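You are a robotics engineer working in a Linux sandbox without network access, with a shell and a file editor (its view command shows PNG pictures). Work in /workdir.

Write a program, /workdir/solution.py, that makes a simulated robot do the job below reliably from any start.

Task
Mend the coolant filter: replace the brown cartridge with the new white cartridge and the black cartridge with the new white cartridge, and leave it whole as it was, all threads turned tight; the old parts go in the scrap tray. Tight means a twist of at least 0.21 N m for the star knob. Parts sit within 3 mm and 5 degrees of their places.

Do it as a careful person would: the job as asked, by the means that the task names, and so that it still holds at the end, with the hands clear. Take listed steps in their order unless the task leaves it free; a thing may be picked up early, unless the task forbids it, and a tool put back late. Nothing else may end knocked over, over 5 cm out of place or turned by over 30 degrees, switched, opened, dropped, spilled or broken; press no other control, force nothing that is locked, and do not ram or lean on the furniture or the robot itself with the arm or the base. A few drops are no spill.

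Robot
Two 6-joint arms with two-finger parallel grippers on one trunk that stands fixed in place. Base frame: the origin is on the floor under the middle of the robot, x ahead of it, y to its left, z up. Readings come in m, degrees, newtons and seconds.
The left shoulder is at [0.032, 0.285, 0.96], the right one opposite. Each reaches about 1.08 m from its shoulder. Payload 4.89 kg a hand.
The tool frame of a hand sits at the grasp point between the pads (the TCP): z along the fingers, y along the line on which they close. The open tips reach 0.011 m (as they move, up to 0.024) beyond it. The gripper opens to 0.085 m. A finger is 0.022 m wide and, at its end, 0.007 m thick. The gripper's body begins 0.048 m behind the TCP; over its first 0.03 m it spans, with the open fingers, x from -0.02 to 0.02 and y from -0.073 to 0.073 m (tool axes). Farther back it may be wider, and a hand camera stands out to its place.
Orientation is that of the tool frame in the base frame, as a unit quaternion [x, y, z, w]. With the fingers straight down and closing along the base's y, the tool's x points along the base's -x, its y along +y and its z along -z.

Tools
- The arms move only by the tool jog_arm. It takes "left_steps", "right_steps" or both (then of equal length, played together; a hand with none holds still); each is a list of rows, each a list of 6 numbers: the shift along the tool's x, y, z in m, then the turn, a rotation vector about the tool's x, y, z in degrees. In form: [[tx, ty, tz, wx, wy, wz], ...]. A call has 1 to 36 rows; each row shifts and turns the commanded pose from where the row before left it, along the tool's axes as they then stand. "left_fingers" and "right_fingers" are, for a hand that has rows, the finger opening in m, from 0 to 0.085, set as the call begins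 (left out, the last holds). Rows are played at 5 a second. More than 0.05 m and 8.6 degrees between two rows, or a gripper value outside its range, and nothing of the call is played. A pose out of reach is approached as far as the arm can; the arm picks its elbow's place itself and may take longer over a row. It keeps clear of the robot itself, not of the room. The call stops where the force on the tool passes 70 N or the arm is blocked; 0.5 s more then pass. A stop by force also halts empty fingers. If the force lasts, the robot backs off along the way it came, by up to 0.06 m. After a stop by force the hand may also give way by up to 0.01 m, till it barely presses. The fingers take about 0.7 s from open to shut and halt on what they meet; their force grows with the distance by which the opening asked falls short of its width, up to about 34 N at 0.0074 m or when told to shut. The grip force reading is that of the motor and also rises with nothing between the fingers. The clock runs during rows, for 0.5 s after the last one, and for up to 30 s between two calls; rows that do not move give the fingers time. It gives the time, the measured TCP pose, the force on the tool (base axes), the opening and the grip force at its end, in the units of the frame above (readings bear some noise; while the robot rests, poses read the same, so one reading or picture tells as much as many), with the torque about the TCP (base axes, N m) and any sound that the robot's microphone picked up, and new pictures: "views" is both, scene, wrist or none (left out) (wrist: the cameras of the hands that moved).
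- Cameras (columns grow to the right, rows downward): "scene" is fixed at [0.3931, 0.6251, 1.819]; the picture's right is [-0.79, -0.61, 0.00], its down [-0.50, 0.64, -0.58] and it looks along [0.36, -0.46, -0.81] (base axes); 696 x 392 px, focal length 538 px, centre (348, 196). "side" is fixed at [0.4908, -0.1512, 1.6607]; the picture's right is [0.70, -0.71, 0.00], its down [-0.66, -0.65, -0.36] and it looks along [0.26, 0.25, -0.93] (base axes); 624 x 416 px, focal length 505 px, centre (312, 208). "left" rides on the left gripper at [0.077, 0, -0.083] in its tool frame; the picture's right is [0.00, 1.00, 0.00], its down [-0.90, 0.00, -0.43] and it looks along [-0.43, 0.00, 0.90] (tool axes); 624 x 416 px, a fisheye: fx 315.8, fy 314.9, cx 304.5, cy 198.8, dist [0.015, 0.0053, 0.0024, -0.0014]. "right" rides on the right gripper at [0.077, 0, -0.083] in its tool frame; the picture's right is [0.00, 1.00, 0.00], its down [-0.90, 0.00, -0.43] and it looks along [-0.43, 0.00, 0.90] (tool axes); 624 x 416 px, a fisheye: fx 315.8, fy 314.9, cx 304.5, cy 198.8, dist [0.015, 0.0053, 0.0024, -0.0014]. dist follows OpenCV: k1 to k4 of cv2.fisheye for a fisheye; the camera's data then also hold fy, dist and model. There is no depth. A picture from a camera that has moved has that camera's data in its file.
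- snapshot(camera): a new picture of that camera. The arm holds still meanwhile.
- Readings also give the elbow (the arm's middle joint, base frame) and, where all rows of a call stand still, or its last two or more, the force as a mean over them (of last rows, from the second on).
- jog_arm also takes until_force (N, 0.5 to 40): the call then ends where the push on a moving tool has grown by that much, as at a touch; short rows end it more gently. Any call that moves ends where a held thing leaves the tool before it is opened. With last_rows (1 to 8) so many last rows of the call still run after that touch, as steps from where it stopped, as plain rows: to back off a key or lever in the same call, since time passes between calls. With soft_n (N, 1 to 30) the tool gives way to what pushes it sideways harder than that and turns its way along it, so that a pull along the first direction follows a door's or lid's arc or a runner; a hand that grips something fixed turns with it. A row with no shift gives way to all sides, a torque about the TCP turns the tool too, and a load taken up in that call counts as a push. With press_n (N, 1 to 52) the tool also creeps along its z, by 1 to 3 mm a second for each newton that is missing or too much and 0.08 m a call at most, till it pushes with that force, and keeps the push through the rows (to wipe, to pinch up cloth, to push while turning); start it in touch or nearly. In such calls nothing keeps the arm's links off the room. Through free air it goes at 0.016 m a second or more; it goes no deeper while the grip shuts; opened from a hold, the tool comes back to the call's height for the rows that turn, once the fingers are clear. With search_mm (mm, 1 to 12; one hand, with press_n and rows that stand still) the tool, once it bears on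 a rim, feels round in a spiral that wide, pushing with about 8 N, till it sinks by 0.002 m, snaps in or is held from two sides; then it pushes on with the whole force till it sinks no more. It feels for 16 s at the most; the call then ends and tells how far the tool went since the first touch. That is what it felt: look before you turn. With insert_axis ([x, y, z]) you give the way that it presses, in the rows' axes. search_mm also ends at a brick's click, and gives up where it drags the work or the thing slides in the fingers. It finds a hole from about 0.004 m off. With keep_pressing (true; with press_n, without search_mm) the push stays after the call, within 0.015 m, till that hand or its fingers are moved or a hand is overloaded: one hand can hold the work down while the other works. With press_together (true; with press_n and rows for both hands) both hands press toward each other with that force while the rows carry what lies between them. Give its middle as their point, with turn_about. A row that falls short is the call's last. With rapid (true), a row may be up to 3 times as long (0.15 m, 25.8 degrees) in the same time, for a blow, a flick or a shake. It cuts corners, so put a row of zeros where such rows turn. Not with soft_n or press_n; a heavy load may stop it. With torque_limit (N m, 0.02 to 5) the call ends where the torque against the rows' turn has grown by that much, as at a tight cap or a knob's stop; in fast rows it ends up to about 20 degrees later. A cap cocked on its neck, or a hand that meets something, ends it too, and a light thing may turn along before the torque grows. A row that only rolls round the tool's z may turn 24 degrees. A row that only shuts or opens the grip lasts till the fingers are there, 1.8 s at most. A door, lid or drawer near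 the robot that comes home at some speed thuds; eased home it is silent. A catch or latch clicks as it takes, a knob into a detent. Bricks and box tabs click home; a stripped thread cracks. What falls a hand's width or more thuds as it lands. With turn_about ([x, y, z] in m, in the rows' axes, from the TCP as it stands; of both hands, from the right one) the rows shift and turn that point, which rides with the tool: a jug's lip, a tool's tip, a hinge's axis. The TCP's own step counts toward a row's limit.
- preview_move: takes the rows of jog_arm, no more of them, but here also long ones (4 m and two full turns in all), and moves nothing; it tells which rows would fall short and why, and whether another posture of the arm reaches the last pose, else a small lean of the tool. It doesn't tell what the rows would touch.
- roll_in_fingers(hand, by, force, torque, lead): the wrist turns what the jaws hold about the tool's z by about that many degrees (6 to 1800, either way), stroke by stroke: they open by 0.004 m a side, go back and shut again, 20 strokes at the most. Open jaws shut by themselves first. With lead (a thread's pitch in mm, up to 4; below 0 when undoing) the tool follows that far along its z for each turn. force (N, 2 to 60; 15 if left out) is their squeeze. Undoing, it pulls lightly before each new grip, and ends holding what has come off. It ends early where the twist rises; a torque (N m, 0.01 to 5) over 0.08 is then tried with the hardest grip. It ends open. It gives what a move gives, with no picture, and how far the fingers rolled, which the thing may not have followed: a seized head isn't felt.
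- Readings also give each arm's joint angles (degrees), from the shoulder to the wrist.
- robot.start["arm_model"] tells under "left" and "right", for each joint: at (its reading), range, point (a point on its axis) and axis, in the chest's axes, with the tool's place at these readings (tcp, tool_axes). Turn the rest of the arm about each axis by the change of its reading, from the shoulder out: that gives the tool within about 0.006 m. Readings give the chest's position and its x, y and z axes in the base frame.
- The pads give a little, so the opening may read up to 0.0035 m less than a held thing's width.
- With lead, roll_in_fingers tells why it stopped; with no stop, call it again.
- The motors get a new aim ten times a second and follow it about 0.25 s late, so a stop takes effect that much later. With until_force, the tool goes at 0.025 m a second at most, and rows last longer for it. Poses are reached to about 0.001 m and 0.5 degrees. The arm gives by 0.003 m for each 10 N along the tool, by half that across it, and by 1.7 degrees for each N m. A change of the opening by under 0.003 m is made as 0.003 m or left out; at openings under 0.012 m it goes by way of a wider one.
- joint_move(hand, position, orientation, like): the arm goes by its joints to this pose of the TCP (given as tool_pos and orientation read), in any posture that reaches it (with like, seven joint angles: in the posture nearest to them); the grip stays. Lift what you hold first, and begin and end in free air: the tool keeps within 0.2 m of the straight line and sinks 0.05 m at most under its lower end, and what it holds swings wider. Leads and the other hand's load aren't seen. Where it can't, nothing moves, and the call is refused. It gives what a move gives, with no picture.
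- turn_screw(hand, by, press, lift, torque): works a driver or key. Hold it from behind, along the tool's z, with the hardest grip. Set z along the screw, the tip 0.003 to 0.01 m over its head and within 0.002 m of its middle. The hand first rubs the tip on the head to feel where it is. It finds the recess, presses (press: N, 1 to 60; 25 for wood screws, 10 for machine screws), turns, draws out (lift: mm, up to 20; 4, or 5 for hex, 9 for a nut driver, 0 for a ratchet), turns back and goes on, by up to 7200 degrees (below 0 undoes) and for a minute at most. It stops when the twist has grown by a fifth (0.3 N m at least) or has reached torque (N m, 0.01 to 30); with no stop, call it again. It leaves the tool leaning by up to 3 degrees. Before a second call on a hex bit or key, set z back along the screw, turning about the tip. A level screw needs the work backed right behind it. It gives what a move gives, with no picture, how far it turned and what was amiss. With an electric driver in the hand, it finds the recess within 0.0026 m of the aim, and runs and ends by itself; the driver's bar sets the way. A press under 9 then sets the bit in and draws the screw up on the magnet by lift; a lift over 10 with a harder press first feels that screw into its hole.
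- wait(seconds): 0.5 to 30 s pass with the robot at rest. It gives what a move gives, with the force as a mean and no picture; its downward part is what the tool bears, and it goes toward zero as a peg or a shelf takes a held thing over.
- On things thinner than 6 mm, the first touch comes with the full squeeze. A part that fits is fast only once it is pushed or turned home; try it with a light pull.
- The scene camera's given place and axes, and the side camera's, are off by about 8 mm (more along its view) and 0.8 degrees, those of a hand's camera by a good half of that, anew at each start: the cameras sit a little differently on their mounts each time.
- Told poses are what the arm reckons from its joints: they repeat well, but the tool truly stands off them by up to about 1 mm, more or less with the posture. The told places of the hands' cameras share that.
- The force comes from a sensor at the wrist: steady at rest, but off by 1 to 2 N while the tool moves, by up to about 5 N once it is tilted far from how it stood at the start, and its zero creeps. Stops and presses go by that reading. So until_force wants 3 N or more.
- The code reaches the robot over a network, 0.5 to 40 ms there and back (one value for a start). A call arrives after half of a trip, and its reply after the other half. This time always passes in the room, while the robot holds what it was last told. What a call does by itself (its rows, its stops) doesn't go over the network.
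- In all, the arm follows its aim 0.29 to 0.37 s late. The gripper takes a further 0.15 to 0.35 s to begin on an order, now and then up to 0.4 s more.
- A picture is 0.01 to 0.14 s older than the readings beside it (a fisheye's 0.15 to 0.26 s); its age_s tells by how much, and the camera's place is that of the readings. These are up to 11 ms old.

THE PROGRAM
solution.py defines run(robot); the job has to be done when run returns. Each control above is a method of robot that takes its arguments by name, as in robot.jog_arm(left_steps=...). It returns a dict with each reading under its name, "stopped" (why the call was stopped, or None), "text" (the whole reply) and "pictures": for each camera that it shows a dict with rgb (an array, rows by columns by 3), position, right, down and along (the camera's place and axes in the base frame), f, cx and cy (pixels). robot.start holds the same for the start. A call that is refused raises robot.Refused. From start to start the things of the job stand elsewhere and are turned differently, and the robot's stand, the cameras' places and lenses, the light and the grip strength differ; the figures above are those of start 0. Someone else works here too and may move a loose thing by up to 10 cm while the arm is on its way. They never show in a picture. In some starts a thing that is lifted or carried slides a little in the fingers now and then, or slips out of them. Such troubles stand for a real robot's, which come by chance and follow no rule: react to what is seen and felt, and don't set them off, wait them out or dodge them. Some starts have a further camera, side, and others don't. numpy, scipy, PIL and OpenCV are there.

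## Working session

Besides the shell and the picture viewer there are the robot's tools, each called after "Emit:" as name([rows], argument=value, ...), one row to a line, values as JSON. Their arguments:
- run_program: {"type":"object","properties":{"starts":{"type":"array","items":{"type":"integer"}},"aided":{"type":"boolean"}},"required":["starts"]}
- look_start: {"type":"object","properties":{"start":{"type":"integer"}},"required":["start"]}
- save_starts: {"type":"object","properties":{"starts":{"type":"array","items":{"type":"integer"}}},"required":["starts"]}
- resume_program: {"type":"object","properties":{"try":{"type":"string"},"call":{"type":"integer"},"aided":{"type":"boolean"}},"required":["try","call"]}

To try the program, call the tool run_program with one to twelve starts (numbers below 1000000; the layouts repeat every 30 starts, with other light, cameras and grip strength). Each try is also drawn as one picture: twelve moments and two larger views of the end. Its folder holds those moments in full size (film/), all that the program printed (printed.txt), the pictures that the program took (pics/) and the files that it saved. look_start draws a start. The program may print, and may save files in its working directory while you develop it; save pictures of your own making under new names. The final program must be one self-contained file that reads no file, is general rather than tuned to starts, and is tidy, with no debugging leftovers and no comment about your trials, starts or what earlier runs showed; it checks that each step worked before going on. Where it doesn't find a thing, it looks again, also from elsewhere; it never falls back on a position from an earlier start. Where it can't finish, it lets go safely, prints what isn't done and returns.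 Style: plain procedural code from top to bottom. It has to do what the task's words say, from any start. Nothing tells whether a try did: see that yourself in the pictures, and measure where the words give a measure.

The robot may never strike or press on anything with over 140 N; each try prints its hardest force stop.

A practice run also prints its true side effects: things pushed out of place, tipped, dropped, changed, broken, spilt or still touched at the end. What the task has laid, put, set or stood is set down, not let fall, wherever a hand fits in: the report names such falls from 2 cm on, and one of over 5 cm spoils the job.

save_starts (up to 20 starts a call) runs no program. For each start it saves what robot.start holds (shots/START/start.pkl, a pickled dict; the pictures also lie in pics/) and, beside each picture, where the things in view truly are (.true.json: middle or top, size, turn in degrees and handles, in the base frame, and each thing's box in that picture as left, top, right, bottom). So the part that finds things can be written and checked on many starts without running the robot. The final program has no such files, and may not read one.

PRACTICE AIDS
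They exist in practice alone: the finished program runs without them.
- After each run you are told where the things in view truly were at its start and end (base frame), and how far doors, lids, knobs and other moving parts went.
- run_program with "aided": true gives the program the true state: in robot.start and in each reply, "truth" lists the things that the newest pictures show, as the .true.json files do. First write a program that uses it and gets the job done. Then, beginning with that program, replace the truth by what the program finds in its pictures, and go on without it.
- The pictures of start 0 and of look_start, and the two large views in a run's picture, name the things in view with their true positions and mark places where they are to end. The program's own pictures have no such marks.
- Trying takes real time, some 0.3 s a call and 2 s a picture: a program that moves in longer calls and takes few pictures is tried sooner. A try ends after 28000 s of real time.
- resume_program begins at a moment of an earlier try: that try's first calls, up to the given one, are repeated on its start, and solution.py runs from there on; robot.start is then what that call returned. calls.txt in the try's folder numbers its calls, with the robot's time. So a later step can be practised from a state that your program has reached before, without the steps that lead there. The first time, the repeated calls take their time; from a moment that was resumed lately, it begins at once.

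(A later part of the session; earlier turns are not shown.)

```bash
cd /workdir && cat src/c_pictures.py src/d_search.py src/e_arms.py
```

```text
# ---------------------------------------------------------------- pictures

mount = {'left': np.eye(4), 'right': np.eye(4)}


def camera_of(view):
    return view['camera'] @ mount[view['hand']]


def project(view, points, camera=None):
    """Pixels of base-frame points in a fisheye picture."""
    camera = camera_of(view) if camera is None else camera
    local = (points - camera[:3, 3].astype(points.dtype)) @ camera[:3, :3].astype(points.dtype)
    radius = np.hypot(local[..., 0], local[..., 1]) + 1e-9
    angle = np.minimum(np.arctan2(radius, local[..., 2]), 1.5)
    square, (k1, k2, k3, k4) = angle * angle, view['dist']
    scale = angle * (1 + square * (k1 + square * (k2 + square * (k3 + square * k4)))) / radius
    return local[..., :2] * scale[..., None] * view['focal'] + view['centre']


def sample(image, pixels):
    """Interpolated values at a two-dimensional array of pixels; zero outside the picture."""
    return cv2.remap(image, pixels.astype(np.float32), None, cv2.INTER_LINEAR)


def fingertip(opening):
    """How far the fingertips reach beyond the TCP."""
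    return np.sqrt(0.05715 ** 2 - (opening / 2 - 0.005) ** 2) - 0.0329


def finger_mask(view, tool, opening):
    """1 where the picture shows the room, 0 where it shows the gripper or the lens's rim."""
    clear = np.zeros(view['rgb'].shape[:2], np.uint8)
    cv2.circle(clear, view['centre'].astype(int), 340, 1, -1)
    clear[:3] = clear[-3:] = clear[:, :3] = clear[:, -3:] = 0
    inner, tip = opening / 2, fingertip(opening)
    pad = [(0.011, inner, inner + 0.008, tip), (0.011, inner, inner + 0.014, tip - 0.036)]
    lever = [(0.012, inner + 0.004, inner + 0.026, tip - 0.036), (0.02, 0.008, 0.07, -0.062)]
    palm = [(0.034, 0.0, 0.07, -0.062), (0.0, 0.0, 0.07, -0.045)]
    for side in (-1, 1):
        for piece in (pad, lever, palm):
            points = np.array([(sx * x, side * y, z) for x, *ys, z in piece for y in ys for sx in (-1, 1)])
            chords = points[:, None, None] + (points[None] - points[:, None])[:, :, None] * [[0], [0.25], [0.5]]
            pixels = project(view, apply(tool, chords.reshape(-1, 3)))
            cv2.fillConvexPoly(clear, cv2.convexHull(pixels.astype(np.int32)), 0)
    return cv2.erode(clear, np.ones((5, 5), np.uint8)).astype(np.float32)


def make_view(hand, picture, tool, opening):
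    """A picture with its camera, its colours relative to the table's, and its gradients."""
    camera = np.eye(4)
    camera[:3, :3] = Rotation.from_matrix(np.c_[picture['right'], picture['down'], picture['along']]).as_matrix()
    camera[:3, 3] = picture['position']
    view = {'hand': hand, 'camera': camera, 'rgb': np.asarray(picture['rgb']), 'dist': [float(k) for k in picture['dist']],
            'focal': np.float32([picture['f'], picture['fy']]), 'centre': np.float32([picture['cx'], picture['cy']])}
    view['clear'] = finger_mask(view, tool, opening)
    smooth = cv2.GaussianBlur(view['rgb'].astype(np.float32), (0, 0), 0.9)
    shown = smooth[::4, ::4][view['clear'][::4, ::4] > 0]
    shown = shown[np.ptp(shown, axis=1) < 0.25 * shown.max(1)]
    low, high = np.percentile(shown.sum(1), [60, 85])
    table = np.median(shown[(shown.sum(1) >= low) & (shown.sum(1) <= high)], axis=0)
    view['colour'] = smooth / table
    view['slope'] = [cv2.Sobel(view['colour'], cv2.CV_32F, k, 1 - k, scale=1 / 8) for k in (1, 0)]
    return view


# ---------------------------------------------------------------- fitting a shape to pictures

def seen_edges(view, shape, pose, others):
    """The shape's edge points (in its own frame) that a picture should show, with their normals in the picture."""
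    eye = camera_of(view)[:3, 3]
    points, ways = outline(shape, apply(np.linalg.inv(pose), eye))
    pixels = project(view, apply(pose, points))
    along = project(view, apply(pose, points + 0.001 * ways)) - pixels
    keep = (sample(view['clear'], pixels[None])[0] > 0.9) & (np.linalg.norm(along, axis=1) > 0.2)
    keep[keep] = in_sight(apply(pose, points[keep]), eye, [(shape, pose), *others])
    return points[keep], unit(along[keep][:, ::-1] * [1, -1])


def match_edges(view, pixels, normals, reach):
    """Offset along each normal to the likeliest edge within reach (px), and that edge's weight from 0 to 1."""
    offsets = np.arange(-reach - 1, reach + 1.1, 0.5)
    line = pixels[:, None] + normals[:, None] * offsets[:, None]
    gx, gy = (sample(slope, line) for slope in view['slope'])
    nx, ny = normals[:, :1, None], normals[:, 1:, None]
    across = np.linalg.norm(gx * nx + gy * ny, axis=2)
    strength = (across - 0.7 * np.linalg.norm(gy * nx - gx * ny, axis=2)) * sample(view['clear'], line)
    before, middle, after = across[:, :-2], across[:, 1:-1], across[:, 2:]
    weight = np.clip(strength[:, 1:-1] - 0.006, 0, None) * ((middle > before) & (middle >= after))
    weight = weight / (weight + 0.015)
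    best = np.argmax(weight * np.exp(-(offsets[1:-1] / reach) ** 2), axis=1)
    pick = np.arange(len(best)), best
    fine = (before[pick] - after[pick]) / np.minimum(before[pick] - 2 * middle[pick] + after[pick], -1e-9) / 4
    return offsets[1:-1][best] + np.clip(fine, -0.5, 0.5), weight[pick]


def refine(shape, pose, views, freedom, others=(), reaches=(8, 5, 3, 2, 2), calibrate=False):
    """Move a pose till the shape's edges lie on the pictures' edges.

    freedom is the expected error of the pose (three shifts in m, three turns in degrees). With calibrate, the
    mount of the camera is fitted as well.
    """
    spread = np.r_[freedom, [0.005] * 3 + [0.5] * 3] if calibrate else np.array(freedom, float)
    total = np.zeros(len(spread))
    for reach in reaches:
        slopes, offsets, weights = [], [], []
        for view in views:
            points, normals = seen_edges(view, shape, pose, others)
            if len(points) < 5:
                continue
            pixels = project(view, apply(pose, points))
            columns = []
            for change in np.diag(spread) * 0.01:
                camera = camera_of(view) @ frame(change[6:9], change[9:]) if calibrate else None
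                moved = project(view, apply(nudged(pose, change[:6]), points), camera)
                columns.append(np.sum((moved - pixels) * normals, 1) / 0.01)
            offset, weight = match_edges(view, pixels, normals, reach)
            slopes.append(np.array(columns).T), offsets.append(offset), weights.append(weight)
        if not slopes:
            break
        slopes, offsets, weights = np.concatenate(slopes), np.concatenate(offsets), np.concatenate(weights)
        step = np.zeros(len(spread))
        for width in np.geomspace(reach, 0.25 * reach, 6):
            trust = weights / (1 + ((offsets - slopes @ step) / width) ** 2) ** 2 / 2
            step = np.linalg.solve((slopes.T * trust) @ slopes + np.eye(len(spread)), (slopes.T * trust) @ offsets - total)
        total += step
        change = step * spread
        pose = nudged(pose, change[:6])
        if calibrate:
            mount[views[0]['hand']] = mount[views[0]['hand']] @ frame(change[6:9], change[9:])
    return pose


# ---------------------------------------------------------------- searching for a shape

# Ranges of log brightness, red minus green and green minus blue, all relative to the table top.
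COLOURS = {'black': ((-4.0, -0.55), (-0.08, 0.08), (-0.10, 0.06)), 'metal': ((-0.5, 1.0), (-0.05, 0.05), (-0.07, 0.03)),
           'brass': ((-1.5, 0.4), (0.08, 0.32), (0.18, 0.70)), 'teal': ((-1.7, 0.1), (-0.90, -0.25), (-0.20, 0.05)),
           'grey': ((-1.1, -0.15), (-0.03, 0.07), (-0.04, 0.06)), 'white': ((-0.1, 1.0), (-0.03, 0.06), (-0.03, 0.05)),
           'orange': ((-1.3, 0.3), (0.55, 1.30), (0.18, 0.60)), 'brown': ((-1.3, -0.2), (0.17, 0.45), (0.12, 0.38)),
           'umber': ((-2.8, -0.8), (0.10, 0.58), (0.04, 0.32))}
EDGE_SAMPLES, FACE_SAMPLES = 48, 24


def colour_match(colour, name):
    """From 0 to 1, how well colours fit the named one."""
    light = colour.mean(-1)
    traits = np.log(light + 0.05), *np.moveaxis(-np.diff(colour) / (light[..., None] + 0.15), -1, 0)
    miss = sum((np.maximum(np.maximum(low - trait, trait - high), 0) / slack) ** 2
               for trait, (low, high), slack in zip(traits, COLOURS[name], (0.2, 0.05, 0.05)))
    return np.exp(-miss)


def evidence(view):
    """A stack of maps: nearness to an edge for eight directions, then the match to each colour."""
    if 'evidence' not in view:
        gx, gy = view['slope']
        double = cv2.GaussianBlur(np.dstack([(gx * gx - gy * gy).sum(2), 2 * (gx * gy).sum(2)]), (0, 0), 1.2)
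        size = np.linalg.norm(double, axis=2)
        strength = np.clip(np.sqrt(size) - 0.006, 0, None)
        strength = strength / (strength + 0.02) * view['clear']
        maps = []
        for angle in np.arange(8) * np.pi / 4:
            aligned = np.clip(double @ np.float32([np.cos(angle), np.sin(angle)]) / (size + 1e-9), 0, None) ** 2
            near = cv2.GaussianBlur(cv2.dilate(strength * aligned, np.ones((3, 3))), (0, 0), 1.5)
            maps.append(near - 0.7 * cv2.GaussianBlur(near, (0, 0), 9))
        maps += [colour_match(view['colour'], name) - 0.5 for name in COLOURS]
        view['evidence'] = (np.array(maps) * view['clear']).astype(np.float16)
    return view['evidence']


def middle_of(shape):
    return UP * max(s.high for s in shape) / 2


@lru_cache(None)
def aspects(shape):
    """For directions all round the shape, samples of its visible edges and faces as seen from there."""
    height = np.linspace(1, -1, 200)
    turn = np.arange(200) * 2.39996
    directions = np.c_[np.sqrt(1 - height ** 2) * np.cos(turn), np.sqrt(1 - height ** 2) * np.sin(turn), height]
    shuffle, rows = np.random.default_rng(0), []
    for eye in middle_of(shape) + 0.25 * directions:
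        row = []
        for (points, data), count in (outline(shape, eye), EDGE_SAMPLES), (faces(shape, eye), FACE_SAMPLES):
            seen = in_sight(points, eye, [(shape, np.eye(4))])
            seen = np.flatnonzero(seen | ~seen.any())
            pick = shuffle.permutation(seen[np.linspace(0, len(seen) - 1, count).astype(int)])
            row += [points[pick].astype(np.float32), data[pick]]
        rows.append(row)
    edges, ways, spots, names = (np.array(column) for column in zip(*rows))
    return directions, edges, (edges + 0.002 * ways).astype(np.float32), spots, 8 + np.vectorize([*COLOURS].index)(names)


def rough_score(shape, poses, views, share):
    """How well each of many poses explains the pictures, judged by a share of the shape's samples."""
    directions, edges, ahead, spots, layers = aspects(shape)
    n, m = int(EDGE_SAMPLES * share), int(FACE_SAMPLES * share)
    table = np.concatenate([edges[:, :n], ahead[:, :n], spots[:, :m]], axis=1)
    total, count = np.zeros(len(poses)), np.full(len(poses), 0.5 * (n + m))
    for view in views:
        maps = evidence(view)
        for first in range(0, len(poses), 4000):
            part = slice(first, first + 4000)
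            turns, places = poses[part, :3, :3].astype(np.float32), poses[part, None, :3, 3].astype(np.float32)
            aspect = np.argmax((((camera_of(view)[:3, 3] - places) @ turns)[:, 0] - middle_of(shape)) @ directions.T, 1)
            pixels = project(view, table[aspect] @ turns.transpose(0, 2, 1) + places)
            along = pixels[:, n:2 * n] - pixels[:, :n]
            bins = np.rint(np.arctan2(-along[..., 0], along[..., 1]) * 8 / np.pi).astype(int) % 8
            at = np.clip(np.c_['1', pixels[:, :n], pixels[:, 2 * n:]] + 0.5, 0, np.array(maps.shape[:0:-1]) - 1).astype(int)
            values = maps[np.c_[bins, layers[aspect, :m]], at[..., 1], at[..., 0]].astype(np.float32)
            total[part] += values[:, :n].sum(1) + 0.8 * values[:, n:].sum(1)
            count[part] += view['clear'][at[..., 1], at[..., 0]].sum(1)
    return total / count


def quality(shape, pose, views, others=()):
    """From 0 to 1: the share of the shape's edges that the pictures show, times that of its colours."""
    edges, colours = [np.zeros(10)], [np.zeros(4)]
    for view in views:
        points, normals = seen_edges(view, shape, pose, others)
        if len(points):
            offset, weight = match_edges(view, project(view, apply(pose, points)), normals, 3)
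            edges.append(np.minimum(2 * weight, 1) * np.exp(-(offset / 1.2) ** 2))
        eye = camera_of(view)[:3, 3]
        points, names = faces(shape, apply(np.linalg.inv(pose), eye))
        pixels = project(view, apply(pose, points))[None]
        seen = in_sight(apply(pose, points), eye, [(shape, pose), *others]) & (sample(view['clear'], pixels)[0] > 0.9)
        colours += [colour_match(sample(view['colour'], pixels)[0, seen & (names == name)], name) for name in set(names)]
    return np.concatenate(edges).mean() * np.concatenate(colours).mean()


def best_distinct(poses, scores, count, apart):
    """Indices of the best poses that differ from each other in place or in the way up."""
    order, chosen = np.argsort(-scores), []
    while len(order) and len(chosen) < count:
        chosen.append(order[0])
        change = poses[order] - poses[order[0]]
        order = order[np.linalg.norm(change[:, :3, 3], axis=1) / apart + np.linalg.norm(change[:, :3, 2], axis=1) > 1]
    return chosen


def search(shape, poses, views, freedom, others=()):
    """The best fits of a shape that start from the given poses, as a list of (quality, pose), best first."""
    for share in (0.25, 1.0):
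        scores = rough_score(shape, poses, views, share)
        keep = np.argsort(-scores)[:max(500, len(poses) // 30)]
        poses, scores = poses[keep], scores[keep]
    chance, seeds, marks = np.random.default_rng(0), [], []
    for pose in poses[best_distinct(poses, scores, 24, 0.012)]:
        for scale in (1.0, 0.7, 0.5, 0.3):
            changes = chance.normal(size=(120, 6)) * freedom * scale * (np.arange(120) > 0)[:, None]
            trials = np.tile(pose, (120, 1, 1))
            trials[:, :3, :3] = Rotation.from_rotvec(changes[:, 3:], degrees=True).as_matrix() @ pose[:3, :3]
            trials[:, :3, 3] += changes[:, :3] + (pose[:3, :3] - trials[:, :3, :3]) @ middle_of(shape)
            scores = rough_score(shape, trials, views, 1.0)
            pose = trials[np.argmax(scores)]
        seeds.append(pose), marks.append(scores.max())
    seeds = np.array(seeds)
    fits = [refine(shape, pose, views, freedom, others, (5, 3, 2)) for pose in seeds[best_distinct(seeds, np.array(marks), 6, 0.008)]]
    return sorted(((quality(shape, pose, views, others), pose) for pose in fits), key=lambda fit: -fit[0])


# ---------------------------------------------------------------- moving the arms

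class Trouble(Exception):
    """The job cannot go on."""


link = {}
HANDS = ('left', 'right')
STILL = [0.0] * 6
FULL_STRETCH, FULL_ROLL = 0.8145, 160


def reading(hand, name):
    return link['reply'][f'{hand}_{name}']


def tool(hand):
    return frame(reading(hand, 'tool_pos'), Rotation.from_quat(reading(hand, 'orientation')).as_rotvec(degrees=True))


def posture(hand, poses):
    """For tool poses: the arm's stretch (m), the wrist's roll (degrees) and the normal of the arm's plane."""
    side, way = 1 if hand == 'left' else -1, poses[..., :3, 2]
    wrist = poses[..., :3, 3] - 0.242 * way - [0.06, 0.42 * side, 0.96]
    swing = np.arctan2(wrist[..., 1], wrist[..., 0]) + side * np.arcsin(0.134 / np.hypot(wrist[..., 0], wrist[..., 1]))
    normal = np.stack([-np.sin(swing), np.cos(swing), 0 * swing], -1)
    outward = unit(np.cross(way, normal))
    span = wrist - 0.1 * outward
    stretch = np.linalg.norm(np.cross(span, normal), axis=-1)
    roll = np.arctan2(-np.sum(outward * poses[..., :3, 1], -1), -np.sum(outward * poses[..., :3, 0], -1))
    return stretch, np.degrees(roll), normal


def pointing(hand, place, way, roll):
    """The tool pose at a place, with the fingers pointing a given way and the wrist at a given roll."""
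    pose = frame(place)
    pose[:3, 2] = unit(way)
    normal = posture(hand, pose)[2]
    pose[:3, 0] = unit(np.cross(normal, way))
    pose[:3, 1] = np.cross(pose[:3, 2], pose[:3, 0])
    return pose @ frame(turn=(0, 0, -roll))


def within_reach(hand, pose):
    """The pose, leaned outward about the TCP as far as the arm needs."""
    for _ in range(100):
        stretch, _, normal = posture(hand, pose)
        if stretch <= FULL_STRETCH:
            break
        pose = nudged(pose, np.r_[0, 0, 0, -normal / 2])
    return pose


def row_between(start, end):
    step = np.linalg.inv(start) @ end
    return [*step[:3, 3].tolist(), *Rotation.from_matrix(step[:3, :3]).as_rotvec(degrees=True).tolist()]


def play(hand, rows, fingers=None, **options):
    """Play rows on one arm. Returns why they were stopped, or None."""
    if fingers is not None:
        options[f'{hand}_fingers'] = float(fingers)
    for first in range(0, len(rows), 36):
        link['reply'] = link['robot'].jog_arm(**{f'{hand}_steps': rows[first:first + 36]}, **options)
        if link['reply']['stopped']:
            break
    return link['reply']['stopped']


def line(hand, start, end, count):
    """Poses along a straight line that never roll the wrist across its stop."""
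    first, last = posture(hand, np.array([start, end]))[1]
    blends = [(start + share * (end - start), first + share * (last - first)) for share in np.linspace(0, 1, count + 1)]
    return [pointing(hand, blend[:3, 3], blend[:3, 2], roll) for blend, roll in blends]


def move(hand, poses, pace=0.04, **options):
    """Go through poses in straight lines, at most pace (m) in a row."""
    rows, start = [], tool(hand)
    for end in poses:
        count = max(1, int(np.ceil(np.linalg.norm((end - start)[:3, 3]) / pace)))
        while True:
            path = line(hand, start, end, count)
            leg = [row_between(a, b) for a, b in zip(path, path[1:])]
            turn = np.linalg.norm(np.array(leg)[:, 3:], axis=1).max()
            if turn < 8.4:
                break
            count = int(np.ceil(count * turn / 8.3))
        rows += leg + [STILL]
        start = end
    return play(hand, rows[:-1], **options)


def shift(hand, offset, pace=0.03, **options):
    """Shift the tool by an offset in base axes, without turning it."""
    count = max(1, int(np.ceil(np.linalg.norm(offset) / pace)))
    return play(hand, [[*(offset @ tool(hand)[:3, :3] / count).tolist(), 0.0, 0.0, 0.0]] * count, **options)


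def twist(hand, degrees, rise=0.0, pace=23.5, fingers=None, **options):
    """Roll the tool (anticlockwise from above is positive) while it rises; the fingers get time to move first."""
    count = max(1, int(np.ceil(abs(degrees) / pace)))
    rows = [[0.0, 0.0, -float(rise) / count, 0.0, 0.0, -float(degrees) / count]] * count
    return play(hand, rows if fingers is None else [STILL] * 4 + rows, fingers, **options)


def wrist_roll(hand):
    return posture(hand, tool(hand))[1]


def set_fingers(hand, opening):
    play(hand, [STILL], fingers=opening)


def pull(hand):
    """How hard the resting tool is being held down (N)."""
    link['reply'] = link['robot'].wait(seconds=0.5)
    return -reading(hand, 'mean force')[2]
```

```bash
cd /workdir && cat src/f_table.py src/g_look.py
```

```text
# ---------------------------------------------------------------- what stands where on the table

FIXTURES = ('housing', 'tray', 'stand')
KNOBS, WHITES = ('first knob', 'second knob'), ('first white cartridge', 'second white cartridge')
SHAPES = {'housing': HOUSING, 'tray': TRAY, 'stand': STAND, 'lid': LID, 'brown cartridge': BROWN, 'black cartridge': BLACK,
          **dict.fromkeys(KNOBS, KNOB), **dict.fromkeys(WHITES, WHITE)}
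RIDERS = {'housing': {'lid': LID_SEAT}, 'stand': dict(zip(WHITES, SOCKETS))}
ALL_TURNS = turned(range(0, 360, 15))
CELL, MAP_ORIGIN, MAP_SIZE = 0.0025, np.array([0.35, -0.65]), (360, 520)
MAP_POINTS = np.dstack([*(np.indices(MAP_SIZE) * CELL + MAP_ORIGIN[:, None, None]), np.full(MAP_SIZE, TABLE)])
where = {}
kept_clear = []
bare = np.zeros(MAP_SIZE, bool)


def others(*names):
    return [(SHAPES[name], pose) for name, pose in where.items() if name not in names]


def middle(name):
    return apply(where[name], middle_of(SHAPES[name]))


def cells(points):
    index = np.clip(np.rint((points[..., :2] - MAP_ORIGIN) / CELL), 0, np.array(MAP_SIZE) - 1).astype(np.int32)
    return index[..., 0], index[..., 1]


def height_map(things, margin=0.0):
    """The height of the things' tops over each cell of the table, widened by a margin."""
    heights = np.full(MAP_SIZE, TABLE, np.float32)
    for shape, pose in things:
        for solid in shape:
            points, layer = apply(pose, corners(solid)), np.zeros_like(heights)
            hull = cv2.convexHull(np.c_[cells(points)[::-1]])
            if solid.wall:
                cv2.polylines(layer, [hull], True, float(points[:, 2].max()))
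            else:
                cv2.fillConvexPoly(layer, hull, float(points[:, 2].max()))
            heights = np.maximum(heights, layer)
    return cv2.dilate(heights, cv2.getStructuringElement(cv2.MORPH_ELLIPSE, (2 * round(margin / CELL) + 1,) * 2))


def sunk(heights, poses, points):
    """For each pose, how far the points that it carries reach under the height map."""
    points = apply(poses, points)
    return (heights[cells(points)] - points[..., 2]).max(-1)


def stances(name, tilts, step):
    """Orientations of a thing at the given tilts, toward all sides; of those that look alike, the nearest to its last."""
    period = {KNOB: 60, WHITE: 1, BROWN: 1, BLACK: 1}.get(SHAPES[name], 180)
    first = heading(where.get(name, np.eye(4))) - 90
    found = []
    for angle in tilts:
        level = angle in (0, 180)
        for side in range(0, period if level else 360, step):
            for spin in range(0, 1 if level else period, 30):
                found.append(frame(turn=(first + side) * UP) @ frame(turn=(0, angle, 0)) @ frame(turn=spin * UP))
    return np.array(found)


def laid_out(name, turns, centre, radius, spacing, things):
    """Each orientation at each grid point round a centre, let down onto the table or the things."""
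    steps = np.arange(-(radius // spacing), radius // spacing + 1) * spacing
    grid = np.stack(np.meshgrid(steps, steps), -1).reshape(-1, 2)
    grid = grid[np.linalg.norm(grid, axis=1) <= radius] + centre[:2]
    poses = np.tile(np.float32(turns), (len(grid), 1, 1, 1))
    poses[..., :3, 3] = np.c_[grid, np.zeros(len(grid))][:, None] - (turns[:, :3, :3] @ middle_of(SHAPES[name]))
    poses = poses.reshape(-1, 4, 4)
    heights, points = height_map(things), hull_of(SHAPES[name]).astype(np.float32)
    for first in range(0, len(poses), 20000):
        poses[first:first + 20000, 2, 3] += sunk(heights, poses[first:first + 20000], points)
    return poses


def note_bare_table(view):
    """Mark the cells that a picture shows as bare or as covered; those that it does not show stay as they were."""
    shown = view['clear'].copy()
    for shape, pose in others():
        for solid in shape:
            cv2.fillConvexPoly(shown, cv2.convexHull(project(view, apply(pose, corners(solid))).astype(np.int32)), 0)
    colour = cv2.GaussianBlur(view['colour'], (0, 0), 1.5)
    light = colour.mean(2)
    steep = np.hypot(*np.gradient(light)) / (light + 0.1)
    plain = (steep < 0.014) & (light > 0.55) & (np.ptp(colour, axis=2) < 0.15 * light)
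    pixels = project(view, MAP_POINTS)
    rays = unit(camera_of(view)[:3, 3] - MAP_POINTS)
    known = (sample(cv2.erode(shown, np.ones((15, 15))), pixels) > 0.9) & (rays[..., 2] > 0.5)
    bare[known] = sample(cv2.erode(plain.astype(np.float32), np.ones((3, 3))), pixels)[known] > 0.9


def free_places(name, turns):
    """Poses for a part on the bare table, and their costs: near is good, as is room to things and to the table's rim."""
    round_things = height_map(others(), 0.03) > TABLE + 0.001
    _, patches = cv2.connectedComponents(cv2.morphologyEx(np.uint8(bare), cv2.MORPH_OPEN, np.ones((5, 5))), connectivity=4)
    contact = np.bincount(patches[round_things], minlength=patches.max() + 1)
    table = (patches > 0) & (contact[patches] > 100)
    table = cv2.morphologyEx(np.uint8(table | (height_map(others(), 0.012) > TABLE + 0.001)), cv2.MORPH_CLOSE, np.ones((7, 7)))
    empty = np.uint8(height_map(others(name) + kept_clear) < TABLE + 0.001)
    poses = laid_out(name, turns, middle(name), 0.45, 0.02, [])
    footprint = cells(apply(poses, hull_of(SHAPES[name])))
    rim_room, room = (cv2.distanceTransform(area, cv2.DIST_L2, 5)[footprint].min(1) * CELL for area in (table, empty))
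    cost = np.linalg.norm((poses - where[name])[:, :2, 3], axis=1) - 3 * np.minimum(rim_room, 0.05) - 5 * np.minimum(room, 0.04)
    usable = (rim_room > 0.012) & (room > 0.018)
    return poses[usable].astype(float), 30 * cost[usable]


def rides_on(name, base):
    """Whether a part is in or over the housing, the tray or the stand."""
    offset = apply(np.linalg.inv(where[base]), middle(name))
    return (np.abs(offset[:2]) < [SHAPES[base][0].half_x, SHAPES[base][0].half_y]).all()


def relocate(name, pose):
    """Take note of a thing's pose. A fixture stands flat on the table, and takes along what rides on it."""
    if name in FIXTURES:
        pose = frame((*pose[:2, 3], TABLE), heading(pose) * UP)
        for part in [part for part in where if part not in FIXTURES and name in where and rides_on(part, name)]:
            where[part] = pose @ np.linalg.inv(where[name]) @ where[part]
    where[name] = pose


def sits_at(name, seat, base='housing', slack=0.002):
    """Whether a part is believed to be on a seat of a fixture, or by at most some slack above it."""
    offset = np.linalg.inv(where[base] @ seat) @ where[name]
    askew = abs((heading(offset) + 90) % 180 - 90) if name == 'lid' else 0
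    return np.hypot(*offset[:2, 3]) < 0.003 and -0.005 < offset[2, 3] < slack and max(tilt(offset), askew) < 4


def stands_on_table(name):
    return tilt(where[name]) < 5 and where[name][2, 3] < TABLE + 0.004


# ---------------------------------------------------------------- going about and looking

SURVEY = [(0.78, 0.18), (0.78, -0.18), (0.62, 0.1), (0.62, -0.15), (0.86, 0.28), (0.86, -0.28), (0.72, 0.42), (0.88, 0.05)]
RESTING = (0.003, 0.003, 0.001, 0, 0, 6)
ANYHOW = (0.003, 0.003, 0.004, 8, 8, 8)
SURE, LIKELY = 0.42, 0.3
out_at_work = set()


@lru_cache(None)
def hand_points(opening, closed):
    """Points on the lower faces of the hand, in the tool frame, as it shuts from one opening to another."""
    inner, tip = opening / 2, fingertip(closed)
    levels = [(0.011, inner, inner + 0.007, tip), (0.011, inner, inner + 0.014, tip - 0.02),
              (0.018, inner, inner + 0.028, tip - 0.04), (0.02, 0.0, 0.073, -0.048), (0.04, 0.0, 0.06, -0.078),
              (0.05, 0.0, 0.05, -0.16)]
    points = [(x, side * y, z) for half, near, far, z in levels for side in (-1, 1)
              for x in np.linspace(-half, half, 4) for y in np.linspace(near, far, 2 + int((far - near) / 0.02))]
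    return np.array(points + [(x, y, -0.07) for x in (0.055, 0.08, 0.105) for y in (-0.025, 0, 0.025)])


def travel(hand, goal, load=None, **options):
    """Go to a pose, rising only as far as the hand and its load need to pass over the things on the way."""
    for other in out_at_work - {hand}:
        withdraw(other)
    out_at_work.add(hand)
    start, opening = tool(hand), max(round(reading(hand, 'gripper_width'), 3), options.get('fingers', 0))
    points = hand_points(min(opening, 0.085), 0.0)
    if load:
        points = np.r_[points, apply(np.linalg.inv(start) @ where[load], hull_of(SHAPES[load]))]
    path = np.array(line(hand, start, goal, 40))
    level = np.max(path[:, 2, 3] + sunk(height_map(others(load), 0.008), path, points)) + 0.014
    corners_of_way = [lifted(pose, level - pose[2, 3]) for pose in (start, goal) if pose[2, 3] < level - 0.002]
    move(hand, [within_reach(hand, pose) for pose in (*corners_of_way, goal)], 0.025 if load else 0.042, **options)
    if load:
        where[load] = tool(hand) @ np.linalg.inv(start) @ where[load]


def withdraw(hand):
    """Lift a hand and take it out of the other's way."""
    now = tool(hand)
    aside = pointing(hand, (0.55, 0.36 if hand == 'left' else -0.36, 1.03), -UP, 0)
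    move(hand, [within_reach(hand, lifted(now, max(0.0, 0.94 - now[2, 3]))), aside], 0.042)
    out_at_work.discard(hand)


def nearer_hand(place):
    return 'left' if place[1] > 0 else 'right'


def look(hand):
    """A view from where the hand stands."""
    play(hand, [STILL], views='wrist')
    view = make_view(hand, link['reply']['pictures'][hand], tool(hand), reading(hand, 'gripper_width'))
    note_bare_table(view)
    return view


def look_at(hand, place, height, roll=0.0, load=None):
    """A view with the TCP over a place, at a height above the floor."""
    options = {} if load else {'fingers': 0.085}
    travel(hand, within_reach(hand, pointing(hand, (*place[:2], height), -UP, roll)), load, **options)
    return look(hand)


def as_it_stands(name):
    """The shape to fit for a thing, with the large parts that still sit on it, and the things that may hide it."""
    riders = {part: seat for part, seat in RIDERS.get(name, {}).items() if part not in where or sits_at(part, seat, name)}
    return sum((mounted(SHAPES[part], seat) for part, seat in riders.items()), SHAPES[name]), others(name, *riders)


def best_fit(name, poses, views, freedom):
    """The best fit of a thing from the given poses that is not its twin, with its quality."""
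    shape, blockers = as_it_stands(name)
    twins = [pose for other, pose in blockers if other == SHAPES[name]]
    centre = frame(middle_of(shape))
    for rating, pose in search(shape, poses, views, freedom, blockers):
        if all(gap(pose @ centre, twin @ centre) > 0.02 for twin in twins):
            return rating, pose
    return 0.0, poses[0]


def confirm(name, views):
    """Correct a resting thing's pose from pictures, also if it has been pushed aside. False if it is not seen."""
    (shape, blockers), before = as_it_stands(name), where[name]
    pose = refine(shape, before, views, RESTING, blockers)
    rating = quality(shape, pose, views, blockers)
    if rating < SURE and tilt(before) < 3:
        poses = laid_out(name, stances(name, [0], 10), before[:3, 3], 0.13, 0.004, [])
        poses[:, 2, 3] = before[2, 3]
        found = best_fit(name, poses, views, RESTING)
        if found[0] > (rating if gap(found[1], before) < 0.008 else max(SURE, rating + 0.1)):
            rating, pose = found
    if rating > LIKELY:
        relocate(name, pose)
    return rating > LIKELY


def survey(names, load=None, hand=None):
    """Find fixtures, looking from one place after another."""
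    missing = list(names)
    for place in SURVEY:
        view = look_at(hand or nearer_hand(place), place, 1.03, load=load)
        for name in list(missing):
            poses = laid_out(name, stances(name, [0], 10), np.array(place), 0.36, 0.008, [])
            rating, pose = best_fit(name, poses, [view], (0.005, 0.005, 0.004, 0, 0, 5))
            if rating > SURE:
                relocate(name, pose)
                missing.remove(name)
        if not missing:
            return
    raise Trouble(f'the {" and the ".join(missing)} cannot be found')


def calibrate(hand):
    """Fit a camera's mount to the housing as seen with the wrist at three rolls."""
    for _ in range(3):
        mount[hand] = np.eye(4)
        views = [look_at(hand, where['housing'][:3, 3] + offset, height, roll)
                 for offset, height, roll in ((-0.05, 1.0, -110), (0.0, 0.93, 0), (0.0, 0.93, 110))]
        shape, blockers = as_it_stands('housing')
        pose = refine(shape, where['housing'], views, (0.02, 0.02, 0, 0, 0, 10), blockers, (20, 16, 12, 8, 5, 3, 2, 2), True)
        if min(quality(shape, pose, [view], blockers) for view in views) > LIKELY:
            relocate('housing', pose)
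            return views
        mount[hand] = np.eye(4)
        survey(['housing'])
    raise Trouble(f'the {hand} camera does not show the housing clearly')


def inspect(name, guess):
    """Look closely from two sides at a part that may lie anyhow. True if it is there."""
    where[name] = guess
    place = middle(name)
    top = height_map(others(), 0.08)[cells(place)]
    views = [look_at(nearer_hand(place), place, top + 0.05, roll) for roll in (-55, 55)]
    bulk = max(SHAPES[name], key=lambda solid: solid.half_x ** 2 * (solid.high - solid.low))
    end_for_end = guess @ frame((bulk.low + bulk.high) * UP, (180, 0, 0))
    changes = np.random.default_rng(0).normal(size=(2000, 6)) * ANYHOW
    rating, pose = max((best_fit(name, np.array([nudged(seed, change) for change in changes]), views, ANYHOW)
                        for seed in (guess, end_for_end)), key=lambda fit: fit[0])
    if rating > SURE:
        where[name] = pose
    else:
        del where[name]
    return rating > SURE


def find(name):
    """Search for a part that is not where it was believed to be: near there first, then all over the table."""
    at_rest, leaning = stances(name, (0, 72, 90, 180), 20), stances(name, (10, 25, 40, 55, 110, 135, 160), 20)
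    last = middle(name)
    del where[name]
    for place in [last, *sorted(SURVEY, key=lambda place: np.linalg.norm(place - last[:2]))]:
        views = [look_at(nearer_hand(place), place, 0.98, roll) for roll in (-90, 0, 90)]
        for base in FIXTURES:
            if np.linalg.norm(middle(base)[:2] - place[:2]) < 0.2:
                confirm(base, views)
        seats = [where['housing'] @ seat for seat in (LID_SEAT, *BORES, *KNOB_SEATS)] + [where['stand'] @ s for s in SOCKETS]
        for turns, spacing in (at_rest, 0.005), (leaning, 0.007):
            poses = np.r_[laid_out(name, turns, np.array(place), 0.17, spacing, others()), seats]
            rating, pose = best_fit(name, poses, views, ANYHOW)
            if rating > LIKELY and inspect(name, pose):
                return
    raise Trouble(f'the {name} cannot be found')


def see_again(name, hand):
    """Look at a part from where the hand is, and search for it if it is gone. True if it has stayed in its place."""
    before, view = where[name], look(hand)
    for base in FIXTURES:
        if rides_on(name, base):
            confirm(base, [view])
    if not confirm(name, [view]):
        find(name)
        return False
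    return about_the_same(where[name], before)


def is_seated(name, seat, hand):
    """Look whether a part has come to sit on its seat of the housing, and where it is if not."""
    for roll in (None, 0):
        view = look(hand) if roll is None else look_at(hand, middle(name), 0.93, roll)
        confirm('housing', [view])
        pose = refine(SHAPES[name], where[name], [view], (0.001, 0.001, 0.003, 1, 1, 4), others(name))
        if quality(SHAPES[name], pose, [view], others(name)) > LIKELY:
            where[name] = pose
            if sits_at(name, seat):
                return True
    find(name)
    return sits_at(name, seat)
```

```bash
cd /workdir && cat src/h_handle.py src/i_job.py
```

```text
# ---------------------------------------------------------------- choosing a grip

# A way to hold a part: the height on its axis, its width there, how far the tips go past that point, the opening
# to come with, the turns of the hand about the part's axis and its leans away from that axis (degrees).
Grip = namedtuple('Grip', 'height width depth opening turns leans')
# A grip as taken, with the tool's pose in the part's frame.
Hold = namedtuple('Hold', 'hand grip pose')
# Where a part may go: poses on a fixture (or in the base frame) with their costs, the grips and the lean of the hand
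# that will do there, and how far above and beside the goal the part is held while the hand takes aim.
Target = namedtuple('Target', 'base poses costs grips most_lean above beside', defaults=[0.0])

SLIGHT = (0, 2, -2, 5, -5, 10, -10, 15, -15)
STEM = Grip(0.073, 0.016, 0.007, 0.04, range(0, 360, 15), (*SLIGHT, 20, -20, 25, -25, 30, -30))
BODY = Grip(0.042, 0.042, 0.014, 0.062, range(0, 360, 15), range(50, 311, 10))
SQUARE = Grip(0.025, 0.0277, 0.008, 0.046, range(0, 360, 60), (0,))
FLATS = SQUARE._replace(leans=(*SLIGHT, *range(20, 341, 10)))
LOBES = Grip(0.025, 0.031, 0.009, 0.05, range(30, 360, 60), range(30, 331, 10))
NECK = Grip(0.007, 0.016, 0.007, 0.04, range(0, 360, 30), range(120, 241, 10))
PLATE = Grip(0.005, 0.058, 0.0035, 0.078, (0, 180), (*SLIGHT, 25, -25, 35, -35))
GRIPS = {KNOB: (FLATS, LOBES, NECK), LID: (PLATE,), WHITE: (STEM, BODY), BROWN: (STEM, BODY), BLACK: (STEM, BODY)}
DRAW_OUT = {KNOB: 0.0, LID: 0.012, WHITE: 0.07, BROWN: 0.07, BLACK: 0.07}


def grasps(name, grip):
    """The tool poses of a grip in the part's frame; a leaning hand grips less deep, so that its tips stay clear."""
    found = []
    for turn in grip.turns:
        for lean in grip.leans:
            pose = frame(grip.height * UP, turn * UP) @ frame(turn=(0, 180 + lean, 0))
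            depth = grip.depth - 0.011 * np.sin(np.radians(tilt(where[name] @ pose)))
            found.append(pose @ frame((depth - fingertip(grip.width)) * UP))
    return np.array(found)


def strain(name, hand, grip, poses, heights, most_lean, costs=0.0):
    """Costs of tool poses, with how awkward they are added; infinite where they are out of reach or have no room."""
    stretch, roll, normal = posture(hand, lifted(poses, DRAW_OUT[SHAPES[name]]))
    lean = 180 - tilt(poses)
    sideways = np.abs(np.sum(normal * poses[:, :3, 2], 1))
    fine = (stretch < FULL_STRETCH + 0.015) & (np.abs(roll) < FULL_ROLL) & (lean < most_lean) & (sideways < 0.75)
    reach = 3 * stretch + 30 * np.maximum(stretch - 0.79, 0) + 200 * np.maximum(stretch - FULL_STRETCH, 0)
    costs = np.where(fine, costs + lean / 6 + (roll / 100) ** 2 + reach, np.inf)
    crowding, shortlist = np.full(len(poses), np.inf), np.argsort(costs)[:min(fine.sum(), 800)]
    crowding[shortlist] = np.maximum(sunk(heights, poses[shortlist], hand_points(grip.opening, grip.width)), 0)
    return np.where(crowding < 0.003, costs + 500 * crowding, np.inf)


def plan(name, target, hold=None):
    """The easiest hold and goal for a part, or None. With a hold given, only the goal is chosen."""
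    goals = where[target.base] @ target.poses if target.base else target.poses
    heights, best, choice = height_map(others(name), 0.003), np.inf, None
    for hand, grip in [hold[:2]] if hold else [(hand, grip) for hand in HANDS for grip in target.grips]:
        poses = hold.pose[None] if hold else grasps(name, grip)
        taking = np.zeros(1) if hold else strain(name, hand, grip, where[name] @ poses, heights, 52)
        for k in np.argsort(taking):
            if taking[k] + np.min(target.costs, initial=np.inf) >= best:
                break
            ends, start = goals @ poses[k], where[name] @ poses[k]
            turning = np.abs(posture(hand, ends)[1] - posture(hand, start)[1]) / 100
            total = strain(name, hand, grip, ends, heights, target.most_lean, taking[k] + target.costs + turning)
            if total.min() < best:
                best, choice = total.min(), (Hold(hand, grip, poses[k]), goals[np.argmin(total)])
    return choice


def tipped_turns(name, angle):
    """The part, tipped from how it lies till it has the given tilt, and turned to all sides."""
    spin = np.degrees(np.arctan2(where[name][2, 1], -where[name][2, 0]))
    return ALL_TURNS @ frame(turn=(0, angle, 0)) @ frame(turn=spin * UP)


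def table_target(name, turns):
    return Target(None, *free_places(name, turns), GRIPS[SHAPES[name]], 65, 0.02)


# ---------------------------------------------------------------- picking and placing

def holding(hold):
    return abs(reading(hold.hand, 'gripper_width') - hold.grip.width) < 0.005


def track(name, hold):
    where[name] = tool(hold.hand) @ np.linalg.inv(hold.pose)


def lower(hand, depth):
    """Go down by a depth, the last stretch slowly, but stop at a touch. Returns how far it fell short."""
    end = tool(hand)[2, 3] - depth
    down = -UP @ tool(hand)[:3, :3]
    fast = int(max(depth - 0.01, 0) / 0.005)
    steps = [0.005] * fast + [(depth - 0.005 * fast) / 7] * 7
    play(hand, [[*(step * down).tolist(), 0.0, 0.0, 0.0] for step in steps], until_force=4)
    return tool(hand)[2, 3] - end


def line_up(hand, goal, point=(0, 0, 0)):
    """Bring the tool to a pose, and one of its points to within a fraction of a millimetre of where that has it."""
    reachable, point = within_reach(hand, goal), np.array(point)
    stopped = move(hand, [nudged(reachable, np.r_[apply(goal, point) - apply(reachable, point), 0, 0, 0])], 0.02)
    for _ in range(4):
        miss = (apply(goal, point) - apply(tool(hand), point)) * [1, 1, 0]
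        if stopped or np.linalg.norm(miss) < 0.0004:
            break
        stopped = shift(hand, miss)


def let_go(hold):
    set_fingers(hold.hand, hold.grip.opening)
    move(hold.hand, [within_reach(hold.hand, lifted(tool(hold.hand), 0.035))], 0.02)


def lift_clear(name, hold, height):
    """Draw a held part straight up, gently. False if it is held back or lost."""
    stopped = move(hold.hand, [within_reach(hold.hand, lifted(tool(hold.hand), height))], 0.005, until_force=8)
    track(name, hold)
    return not stopped and holding(hold)


def take(name, hold):
    """Close a hand on a part. True if it holds it."""
    hand = hold.hand
    travel(hand, lifted(where[name] @ hold.pose, 0.045), fingers=hold.grip.opening)
    if not see_again(name, hand):
        return False
    goal = where[name] @ hold.pose
    line_up(hand, lifted(goal, 0.025))
    if not move(hand, [within_reach(hand, goal)], 0.005, until_force=6):
        set_fingers(hand, 0.0)
        if holding(hold):
            return True
    let_go(hold)
    find(name)
    return False


def pick_up(name, hold):
    """Take a part and lift it off what it rests on. True if it comes along."""
    if not take(name, hold):
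        return False
    height = 0.014 + DRAW_OUT[SHAPES[name]] * rides_on(name, 'housing')
    if lift_clear(name, hold, height):
        return True
    if holding(hold):
        lower(hold.hand, height)
    let_go(hold)
    find(name)
    return False


def grip_as_seen(name, hold, view):
    """The hold, corrected for how the picture shows the part in the fingers."""
    shape, now = SHAPES[name], tool(hold.hand)
    believed, freedom = now @ np.linalg.inv(hold.pose), (0.001, 0.001, 0.002, 1.0, 1.0, 1.0)
    fits = [refine(shape, lifted(believed, -slide), [view], freedom) for slide in (0, 0.005, 0.01, 0.015)]
    ratings = [quality(shape, pose, [view]) - 4 * gap(pose, believed) for pose in fits]
    where[name] = fits[np.argmax(ratings)] if max(ratings) > 0.2 else believed
    return hold._replace(pose=np.linalg.inv(where[name]) @ now)


def carry(name, hold, target):
    """Carry a part to near its goal and aim afresh from there. Returns the hold and the goal, or None if it is let go."""
    hand, base = hold.hand, target.base
    for attempt in range(4):
        choice = plan(name, target, hold)
        if not choice:
            break
        goal = choice[1]
        travel(hand, lifted(goal @ frame((0, np.copysign(target.beside, -goal[0, 1]), 0)) @ hold.pose, target.above), name)
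        if not holding(hold):
            break
        view = look(hand)
        hold = grip_as_seen(name, hold, view)
        if not base:
            return hold, goal
        before = where[base]
        lost = not confirm(base, [view]) and attempt == 0
        track(name, hold)
        if lost:
            survey([base], name, hand)
            track(name, hold)
        elif about_the_same(where[base], before):
            return hold, where[base] @ np.linalg.inv(before) @ goal
    if holding(hold):
        put_on_table(name, hold)
    else:
        print(f'The {name} has slipped out of the fingers.')
        let_go(hold)
        find(name)
    return None


def set_down(name, hold, goal):
    """Lower a part till it bears on something, let go, and look how it has come to rest."""
    line_up(hold.hand, lifted(goal @ hold.pose, 0.012))
    if lower(hold.hand, 0.026) < 0.002 and lift_clear(name, hold, 0.03):
        kept_clear.append((SHAPES[name], goal))
        put_on_table(name, hold)
        return
    let_go(hold)
    where[name] = goal
    see_again(name, hold.hand)


def put_on_table(name, hold=None):
    """Stand a part on a free place of the table or, if it is too far from upright for that, lay it there."""
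    for turns in (ALL_TURNS, tipped_turns(name, 72 if name in KNOBS else 90)):
        target = table_target(name, turns)
        choice = plan(name, target, hold)
        if choice:
            break
    else:
        raise Trouble(f'there is no way to take the {name} to a free place')
    if hold or pick_up(name, choice[0]):
        aim = carry(name, choice[0], target)
        if aim:
            set_down(name, *aim)


def fetch(name, target):
    """Take a part and carry it to near a goal. Returns the hold and the goal, or None if it takes another go."""
    choice = plan(name, target)
    if not choice:
        put_on_table(name)
    elif pick_up(name, choice[0]):
        return carry(name, choice[0], target)
    return None


def insert(hold, goal, depth):
    """Lower a part by a depth into or onto its seat, feeling round for the way in if it catches. True if it is in."""
    hand, home = hold.hand, goal @ hold.pose
    line_up(hand, lifted(home, depth + 0.006), np.linalg.inv(hold.pose)[:3, 3])
    lower(hand, depth + 0.01)
    if tool(hand)[2, 3] > home[2, 3] + 0.003 and holding(hold):
        play(hand, [STILL] * 3, press_n=6, search_mm=3, insert_axis=(-UP @ tool(hand)[:3, :3]).tolist())
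        lower(hand, max(tool(hand)[2, 3] - home[2, 3], 0) + 0.004)
    return holding(hold) and tool(hand)[2, 3] < home[2, 3] + depth / 2


def bring_home(name, target, depth):
    """Fetch a part and lower it onto its seat, aiming anew where it will not go in. Returns the hold, or None."""
    aim = fetch(name, target)
    for _ in range(3):
        if not aim:
            return None
        hold, goal = aim
        if insert(hold, goal, depth):
            where[name] = goal
            return hold
        lift_clear(name, hold, 0.012)
        aim = carry(name, hold, target)
    if aim:
        put_on_table(name, aim[0])
    return None


# ---------------------------------------------------------------- turning the knobs

TRIES = 10
STROKE_END, TIGHT = 150, 0.42


def on_stud(name):
    return any(sits_at(name, seat, slack=0.012) for seat in KNOB_SEATS)


def stroke(hand, end, pace, **options):
    """Shut on a knob and turn it till the wrist has the given roll, following the thread."""
    degrees = end - wrist_roll(hand)
    return twist(hand, degrees, PITCH * degrees / 360, pace, 0.0, **options)


def back_stroke(hand, end, rise=0.0):
    """Open, and roll by whole lobes of the knob toward the given roll."""
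    twist(hand, np.trunc((end - wrist_roll(hand)) / 60) * 60, rise, fingers=SQUARE.opening)


def run_up(name, hold):
    """Turn a gripped knob till a light pull finds it free, and lift it off. True if it is off and still held."""
    hand = hold.hand
    for _ in range(16):
        idle = pull(hand)
        stroke(hand, STROKE_END, 23.5)
        shift(hand, 0.0035 * UP)
        fast = pull(hand) > idle + 2.5
        shift(hand, -0.0035 * UP)
        if not fast and holding(hold):
            if lift_clear(name, hold, 0.012):
                return True
            lower(hand, 0.008)
        if not holding(hold):
            break
        back_stroke(hand, -FULL_ROLL)
    return False


def tighten(hand):
    """Turn a knob on in small steps while the wrist feels it resist. True once it is tight."""
    for step in range(25):
        twist(hand, -3)
        felt = reading(hand, 'ft_torque')[2]
        if felt >= TIGHT or wrist_roll(hand) < -FULL_ROLL or (step > 2 and felt < 0.08):
            break
    return felt >= TIGHT


def run_down(name, hold):
    """Screw a held knob from the start of its thread down onto the lid. True once it is tight."""
    hand = hold.hand
    level, lowest = tool(hand)[2, 3], (where[name] @ hold.pose)[2, 3] - THREAD_LENGTH + 0.001
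    for _ in range(14):
        roll = wrist_roll(hand)
        if stroke(hand, -STROKE_END, 12, torque_limit=0.15) and holding(hold) and tighten(hand):
            return True
        if not holding(hold):
            break
        level += PITCH * (wrist_roll(hand) - roll) / 360
        back_stroke(hand, FULL_ROLL, max(level, lowest) - tool(hand)[2, 3])
    return False


# ---------------------------------------------------------------- the steps of the job

def take_stock():
    """Find the housing, the tray and the stand, and what is on them."""
    survey(FIXTURES)
    where['lid'] = where['housing'] @ LID_SEAT
    where.update({name: where['housing'] @ seat for name, seat in zip(KNOBS, KNOB_SEATS)})
    where.update({name: where['stand'] @ socket for name, socket in zip(WHITES, SOCKETS)})
    for hand, name in ('right', 'tray'), ('left', 'stand'):
        confirm(name, calibrate(hand))


def take_off(name):
    """Stand the lid or a knob on the table; a knob on a stud is unscrewed first."""
    for _ in range(TRIES):
        if name in KNOBS and on_stud(name):
            hand, poses = nearer_hand(middle(name)), grasps(name, SQUARE)
            hold = Hold(hand, SQUARE, poses[np.argmin(np.abs(posture(hand, where[name] @ poses)[1] + 120))])
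            if not take(name, hold):
                continue
            if run_up(name, hold):
                put_on_table(name, hold)
            else:
                let_go(hold)
                find(name)
        else:
            put_on_table(name)
        if stands_on_table(name):
            return
    raise Trouble(f'the {name} cannot be taken off')


def open_housing():
    """Take off the knobs, leaving the best place on the table for the lid, and then the lid."""
    choice = plan('lid', table_target('lid', ALL_TURNS))
    kept_clear[:] = [(LID, choice[1])] if choice else []
    for knob in KNOBS:
        take_off(knob)
    kept_clear.clear()
    take_off('lid')


def tell_old_cartridges():
    """The bores that hold the brown cartridge and the black one, told by their colours."""
    for roll in (0, 60, -60):
        views = [look_at(nearer_hand(middle('housing')), middle('housing'), 0.93, roll)]
        if not confirm('housing', views):
            survey(['housing'])
            continue
        brown, black = ([quality(shape, where['housing'] @ bore, views, others()) for bore in BORES] for shape in (BROWN, BLACK))
        first = int(np.argmax(brown))
        if min(brown[first], black[1 - first]) > 0.15:
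            where['brown cartridge'], where['black cartridge'] = (where['housing'] @ BORES[k] for k in (first, 1 - first))
            return BORES[first], BORES[1 - first]
    raise Trouble('the old cartridges are not seen in the housing')


def tray_target(name):
    """Places on the tray's floor with room to the walls and to the other old cartridge; the middle is kept for last."""
    turns = ALL_TURNS if tilt(where[name]) < 45 else tipped_turns(name, 90)
    goals = lifted(laid_out(name, turns, middle('tray'), 0.055, 0.015, []), TRAY_FLOOR)
    goals = goals[sunk(height_map(others(name), 0.015), goals, hull_of(SHAPES[name])) < 0.002]
    places = apply(goals, middle_of(SHAPES[name])[None])[:, 0, :2]
    costs = 10 * np.linalg.norm(places - middle(name)[:2], axis=1) - 40 * np.linalg.norm(places - middle('tray')[:2], axis=1)
    return Target('tray', np.linalg.inv(where['tray']) @ goals, costs, (STEM, BODY), 40, 0.04)


def in_tray(name):
    return rides_on(name, 'tray') and middle(name)[2] < TABLE + 0.052


def scrap(name):
    """Set an old cartridge down in the tray. One that has slipped in there is set down anew if a hand can get at it."""
    for _ in range(TRIES):
        target = tray_target(name)
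        if in_tray(name) and not plan(name, target):
            return
        aim = fetch(name, target)
        if aim:
            set_down(name, *aim)
            if in_tray(name):
                return
    if not in_tray(name):
        raise Trouble(f'the {name} is not in the tray')


def fit(name, seat, target, depth):
    """Put a cartridge into its bore or the lid onto its studs."""
    for _ in range(TRIES):
        hold = bring_home(name, target, depth)
        if hold:
            let_go(hold)
            is_seated(name, seat, hold.hand)
        if sits_at(name, seat):
            return
    raise Trouble(f'the {name} is not in its place')


def replace(old, new, bore):
    scrap(old)
    fit(new, bore, Target('housing', bore @ ALL_TURNS, 0.0, (STEM,), 35, BORE_DEPTH + 0.015), BORE_DEPTH)


def put_lid_back():
    target = Target('housing', LID_SEAT @ turned((0, 180)), np.array([0, 10]), (PLATE,), 20, STUD_HEIGHT + 0.015, 0.09)
    fit('lid', LID_SEAT, target, STUD_HEIGHT)


def screw_on(name, seat):
    """Set a knob on its stud, run it down and tighten it; one that does not come tight on its seat is started anew."""
    target = Target('housing', lifted(seat, THREAD_LENGTH) @ ALL_TURNS, 0.0, (SQUARE,), 3, 0.022)
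    for _ in range(TRIES):
        if on_stud(name):
            take_off(name)
        hold = bring_home(name, target, 0.007)
        if hold:
            tight = run_down(name, hold)
            track(name, hold)
            where[name] = frame((where['housing'] @ seat)[:3, 3], heading(where[name]) * UP)
            let_go(hold)
            if is_seated(name, seat, hold.hand) and tight:
                return
    raise Trouble(f'the {name} is not tight on its stud')


def clear_hands():
    """Set down whatever is still held, and take both hands away."""
    for hand in sorted(HANDS, key=lambda hand: hand not in out_at_work):
        width = reading(hand, 'gripper_width')
        if width > 0.005 and reading(hand, 'gripper_force') > 5:
            lower(hand, tool(hand)[2, 3] - TABLE - 0.02)
            set_fingers(hand, min(width + 0.02, 0.085))
        withdraw(hand)


def run(robot):
    link.update(robot=robot, reply=robot.start)
    to_do = ['open the housing', 'replace the brown cartridge', 'replace the black cartridge', 'put the lid back',
             'tighten the first knob', 'tighten the second knob']
    try:
        take_stock()
        open_housing()
        bores = tell_old_cartridges()
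        to_do.pop(0)
        for old, new, bore in zip(('brown cartridge', 'black cartridge'), WHITES, bores):
            replace(old, new, bore)
            to_do.pop(0)
        put_lid_back()
        to_do.pop(0)
        for knob, seat in zip(KNOBS, KNOB_SEATS):
            screw_on(knob, seat)
            to_do.pop(0)
        print('The filter is mended.')
    except (Trouble, robot.Refused) as trouble:
        print(f'Stopped: {trouble}. Not done: {", ".join(to_do)}.')
    clear_hands()
```

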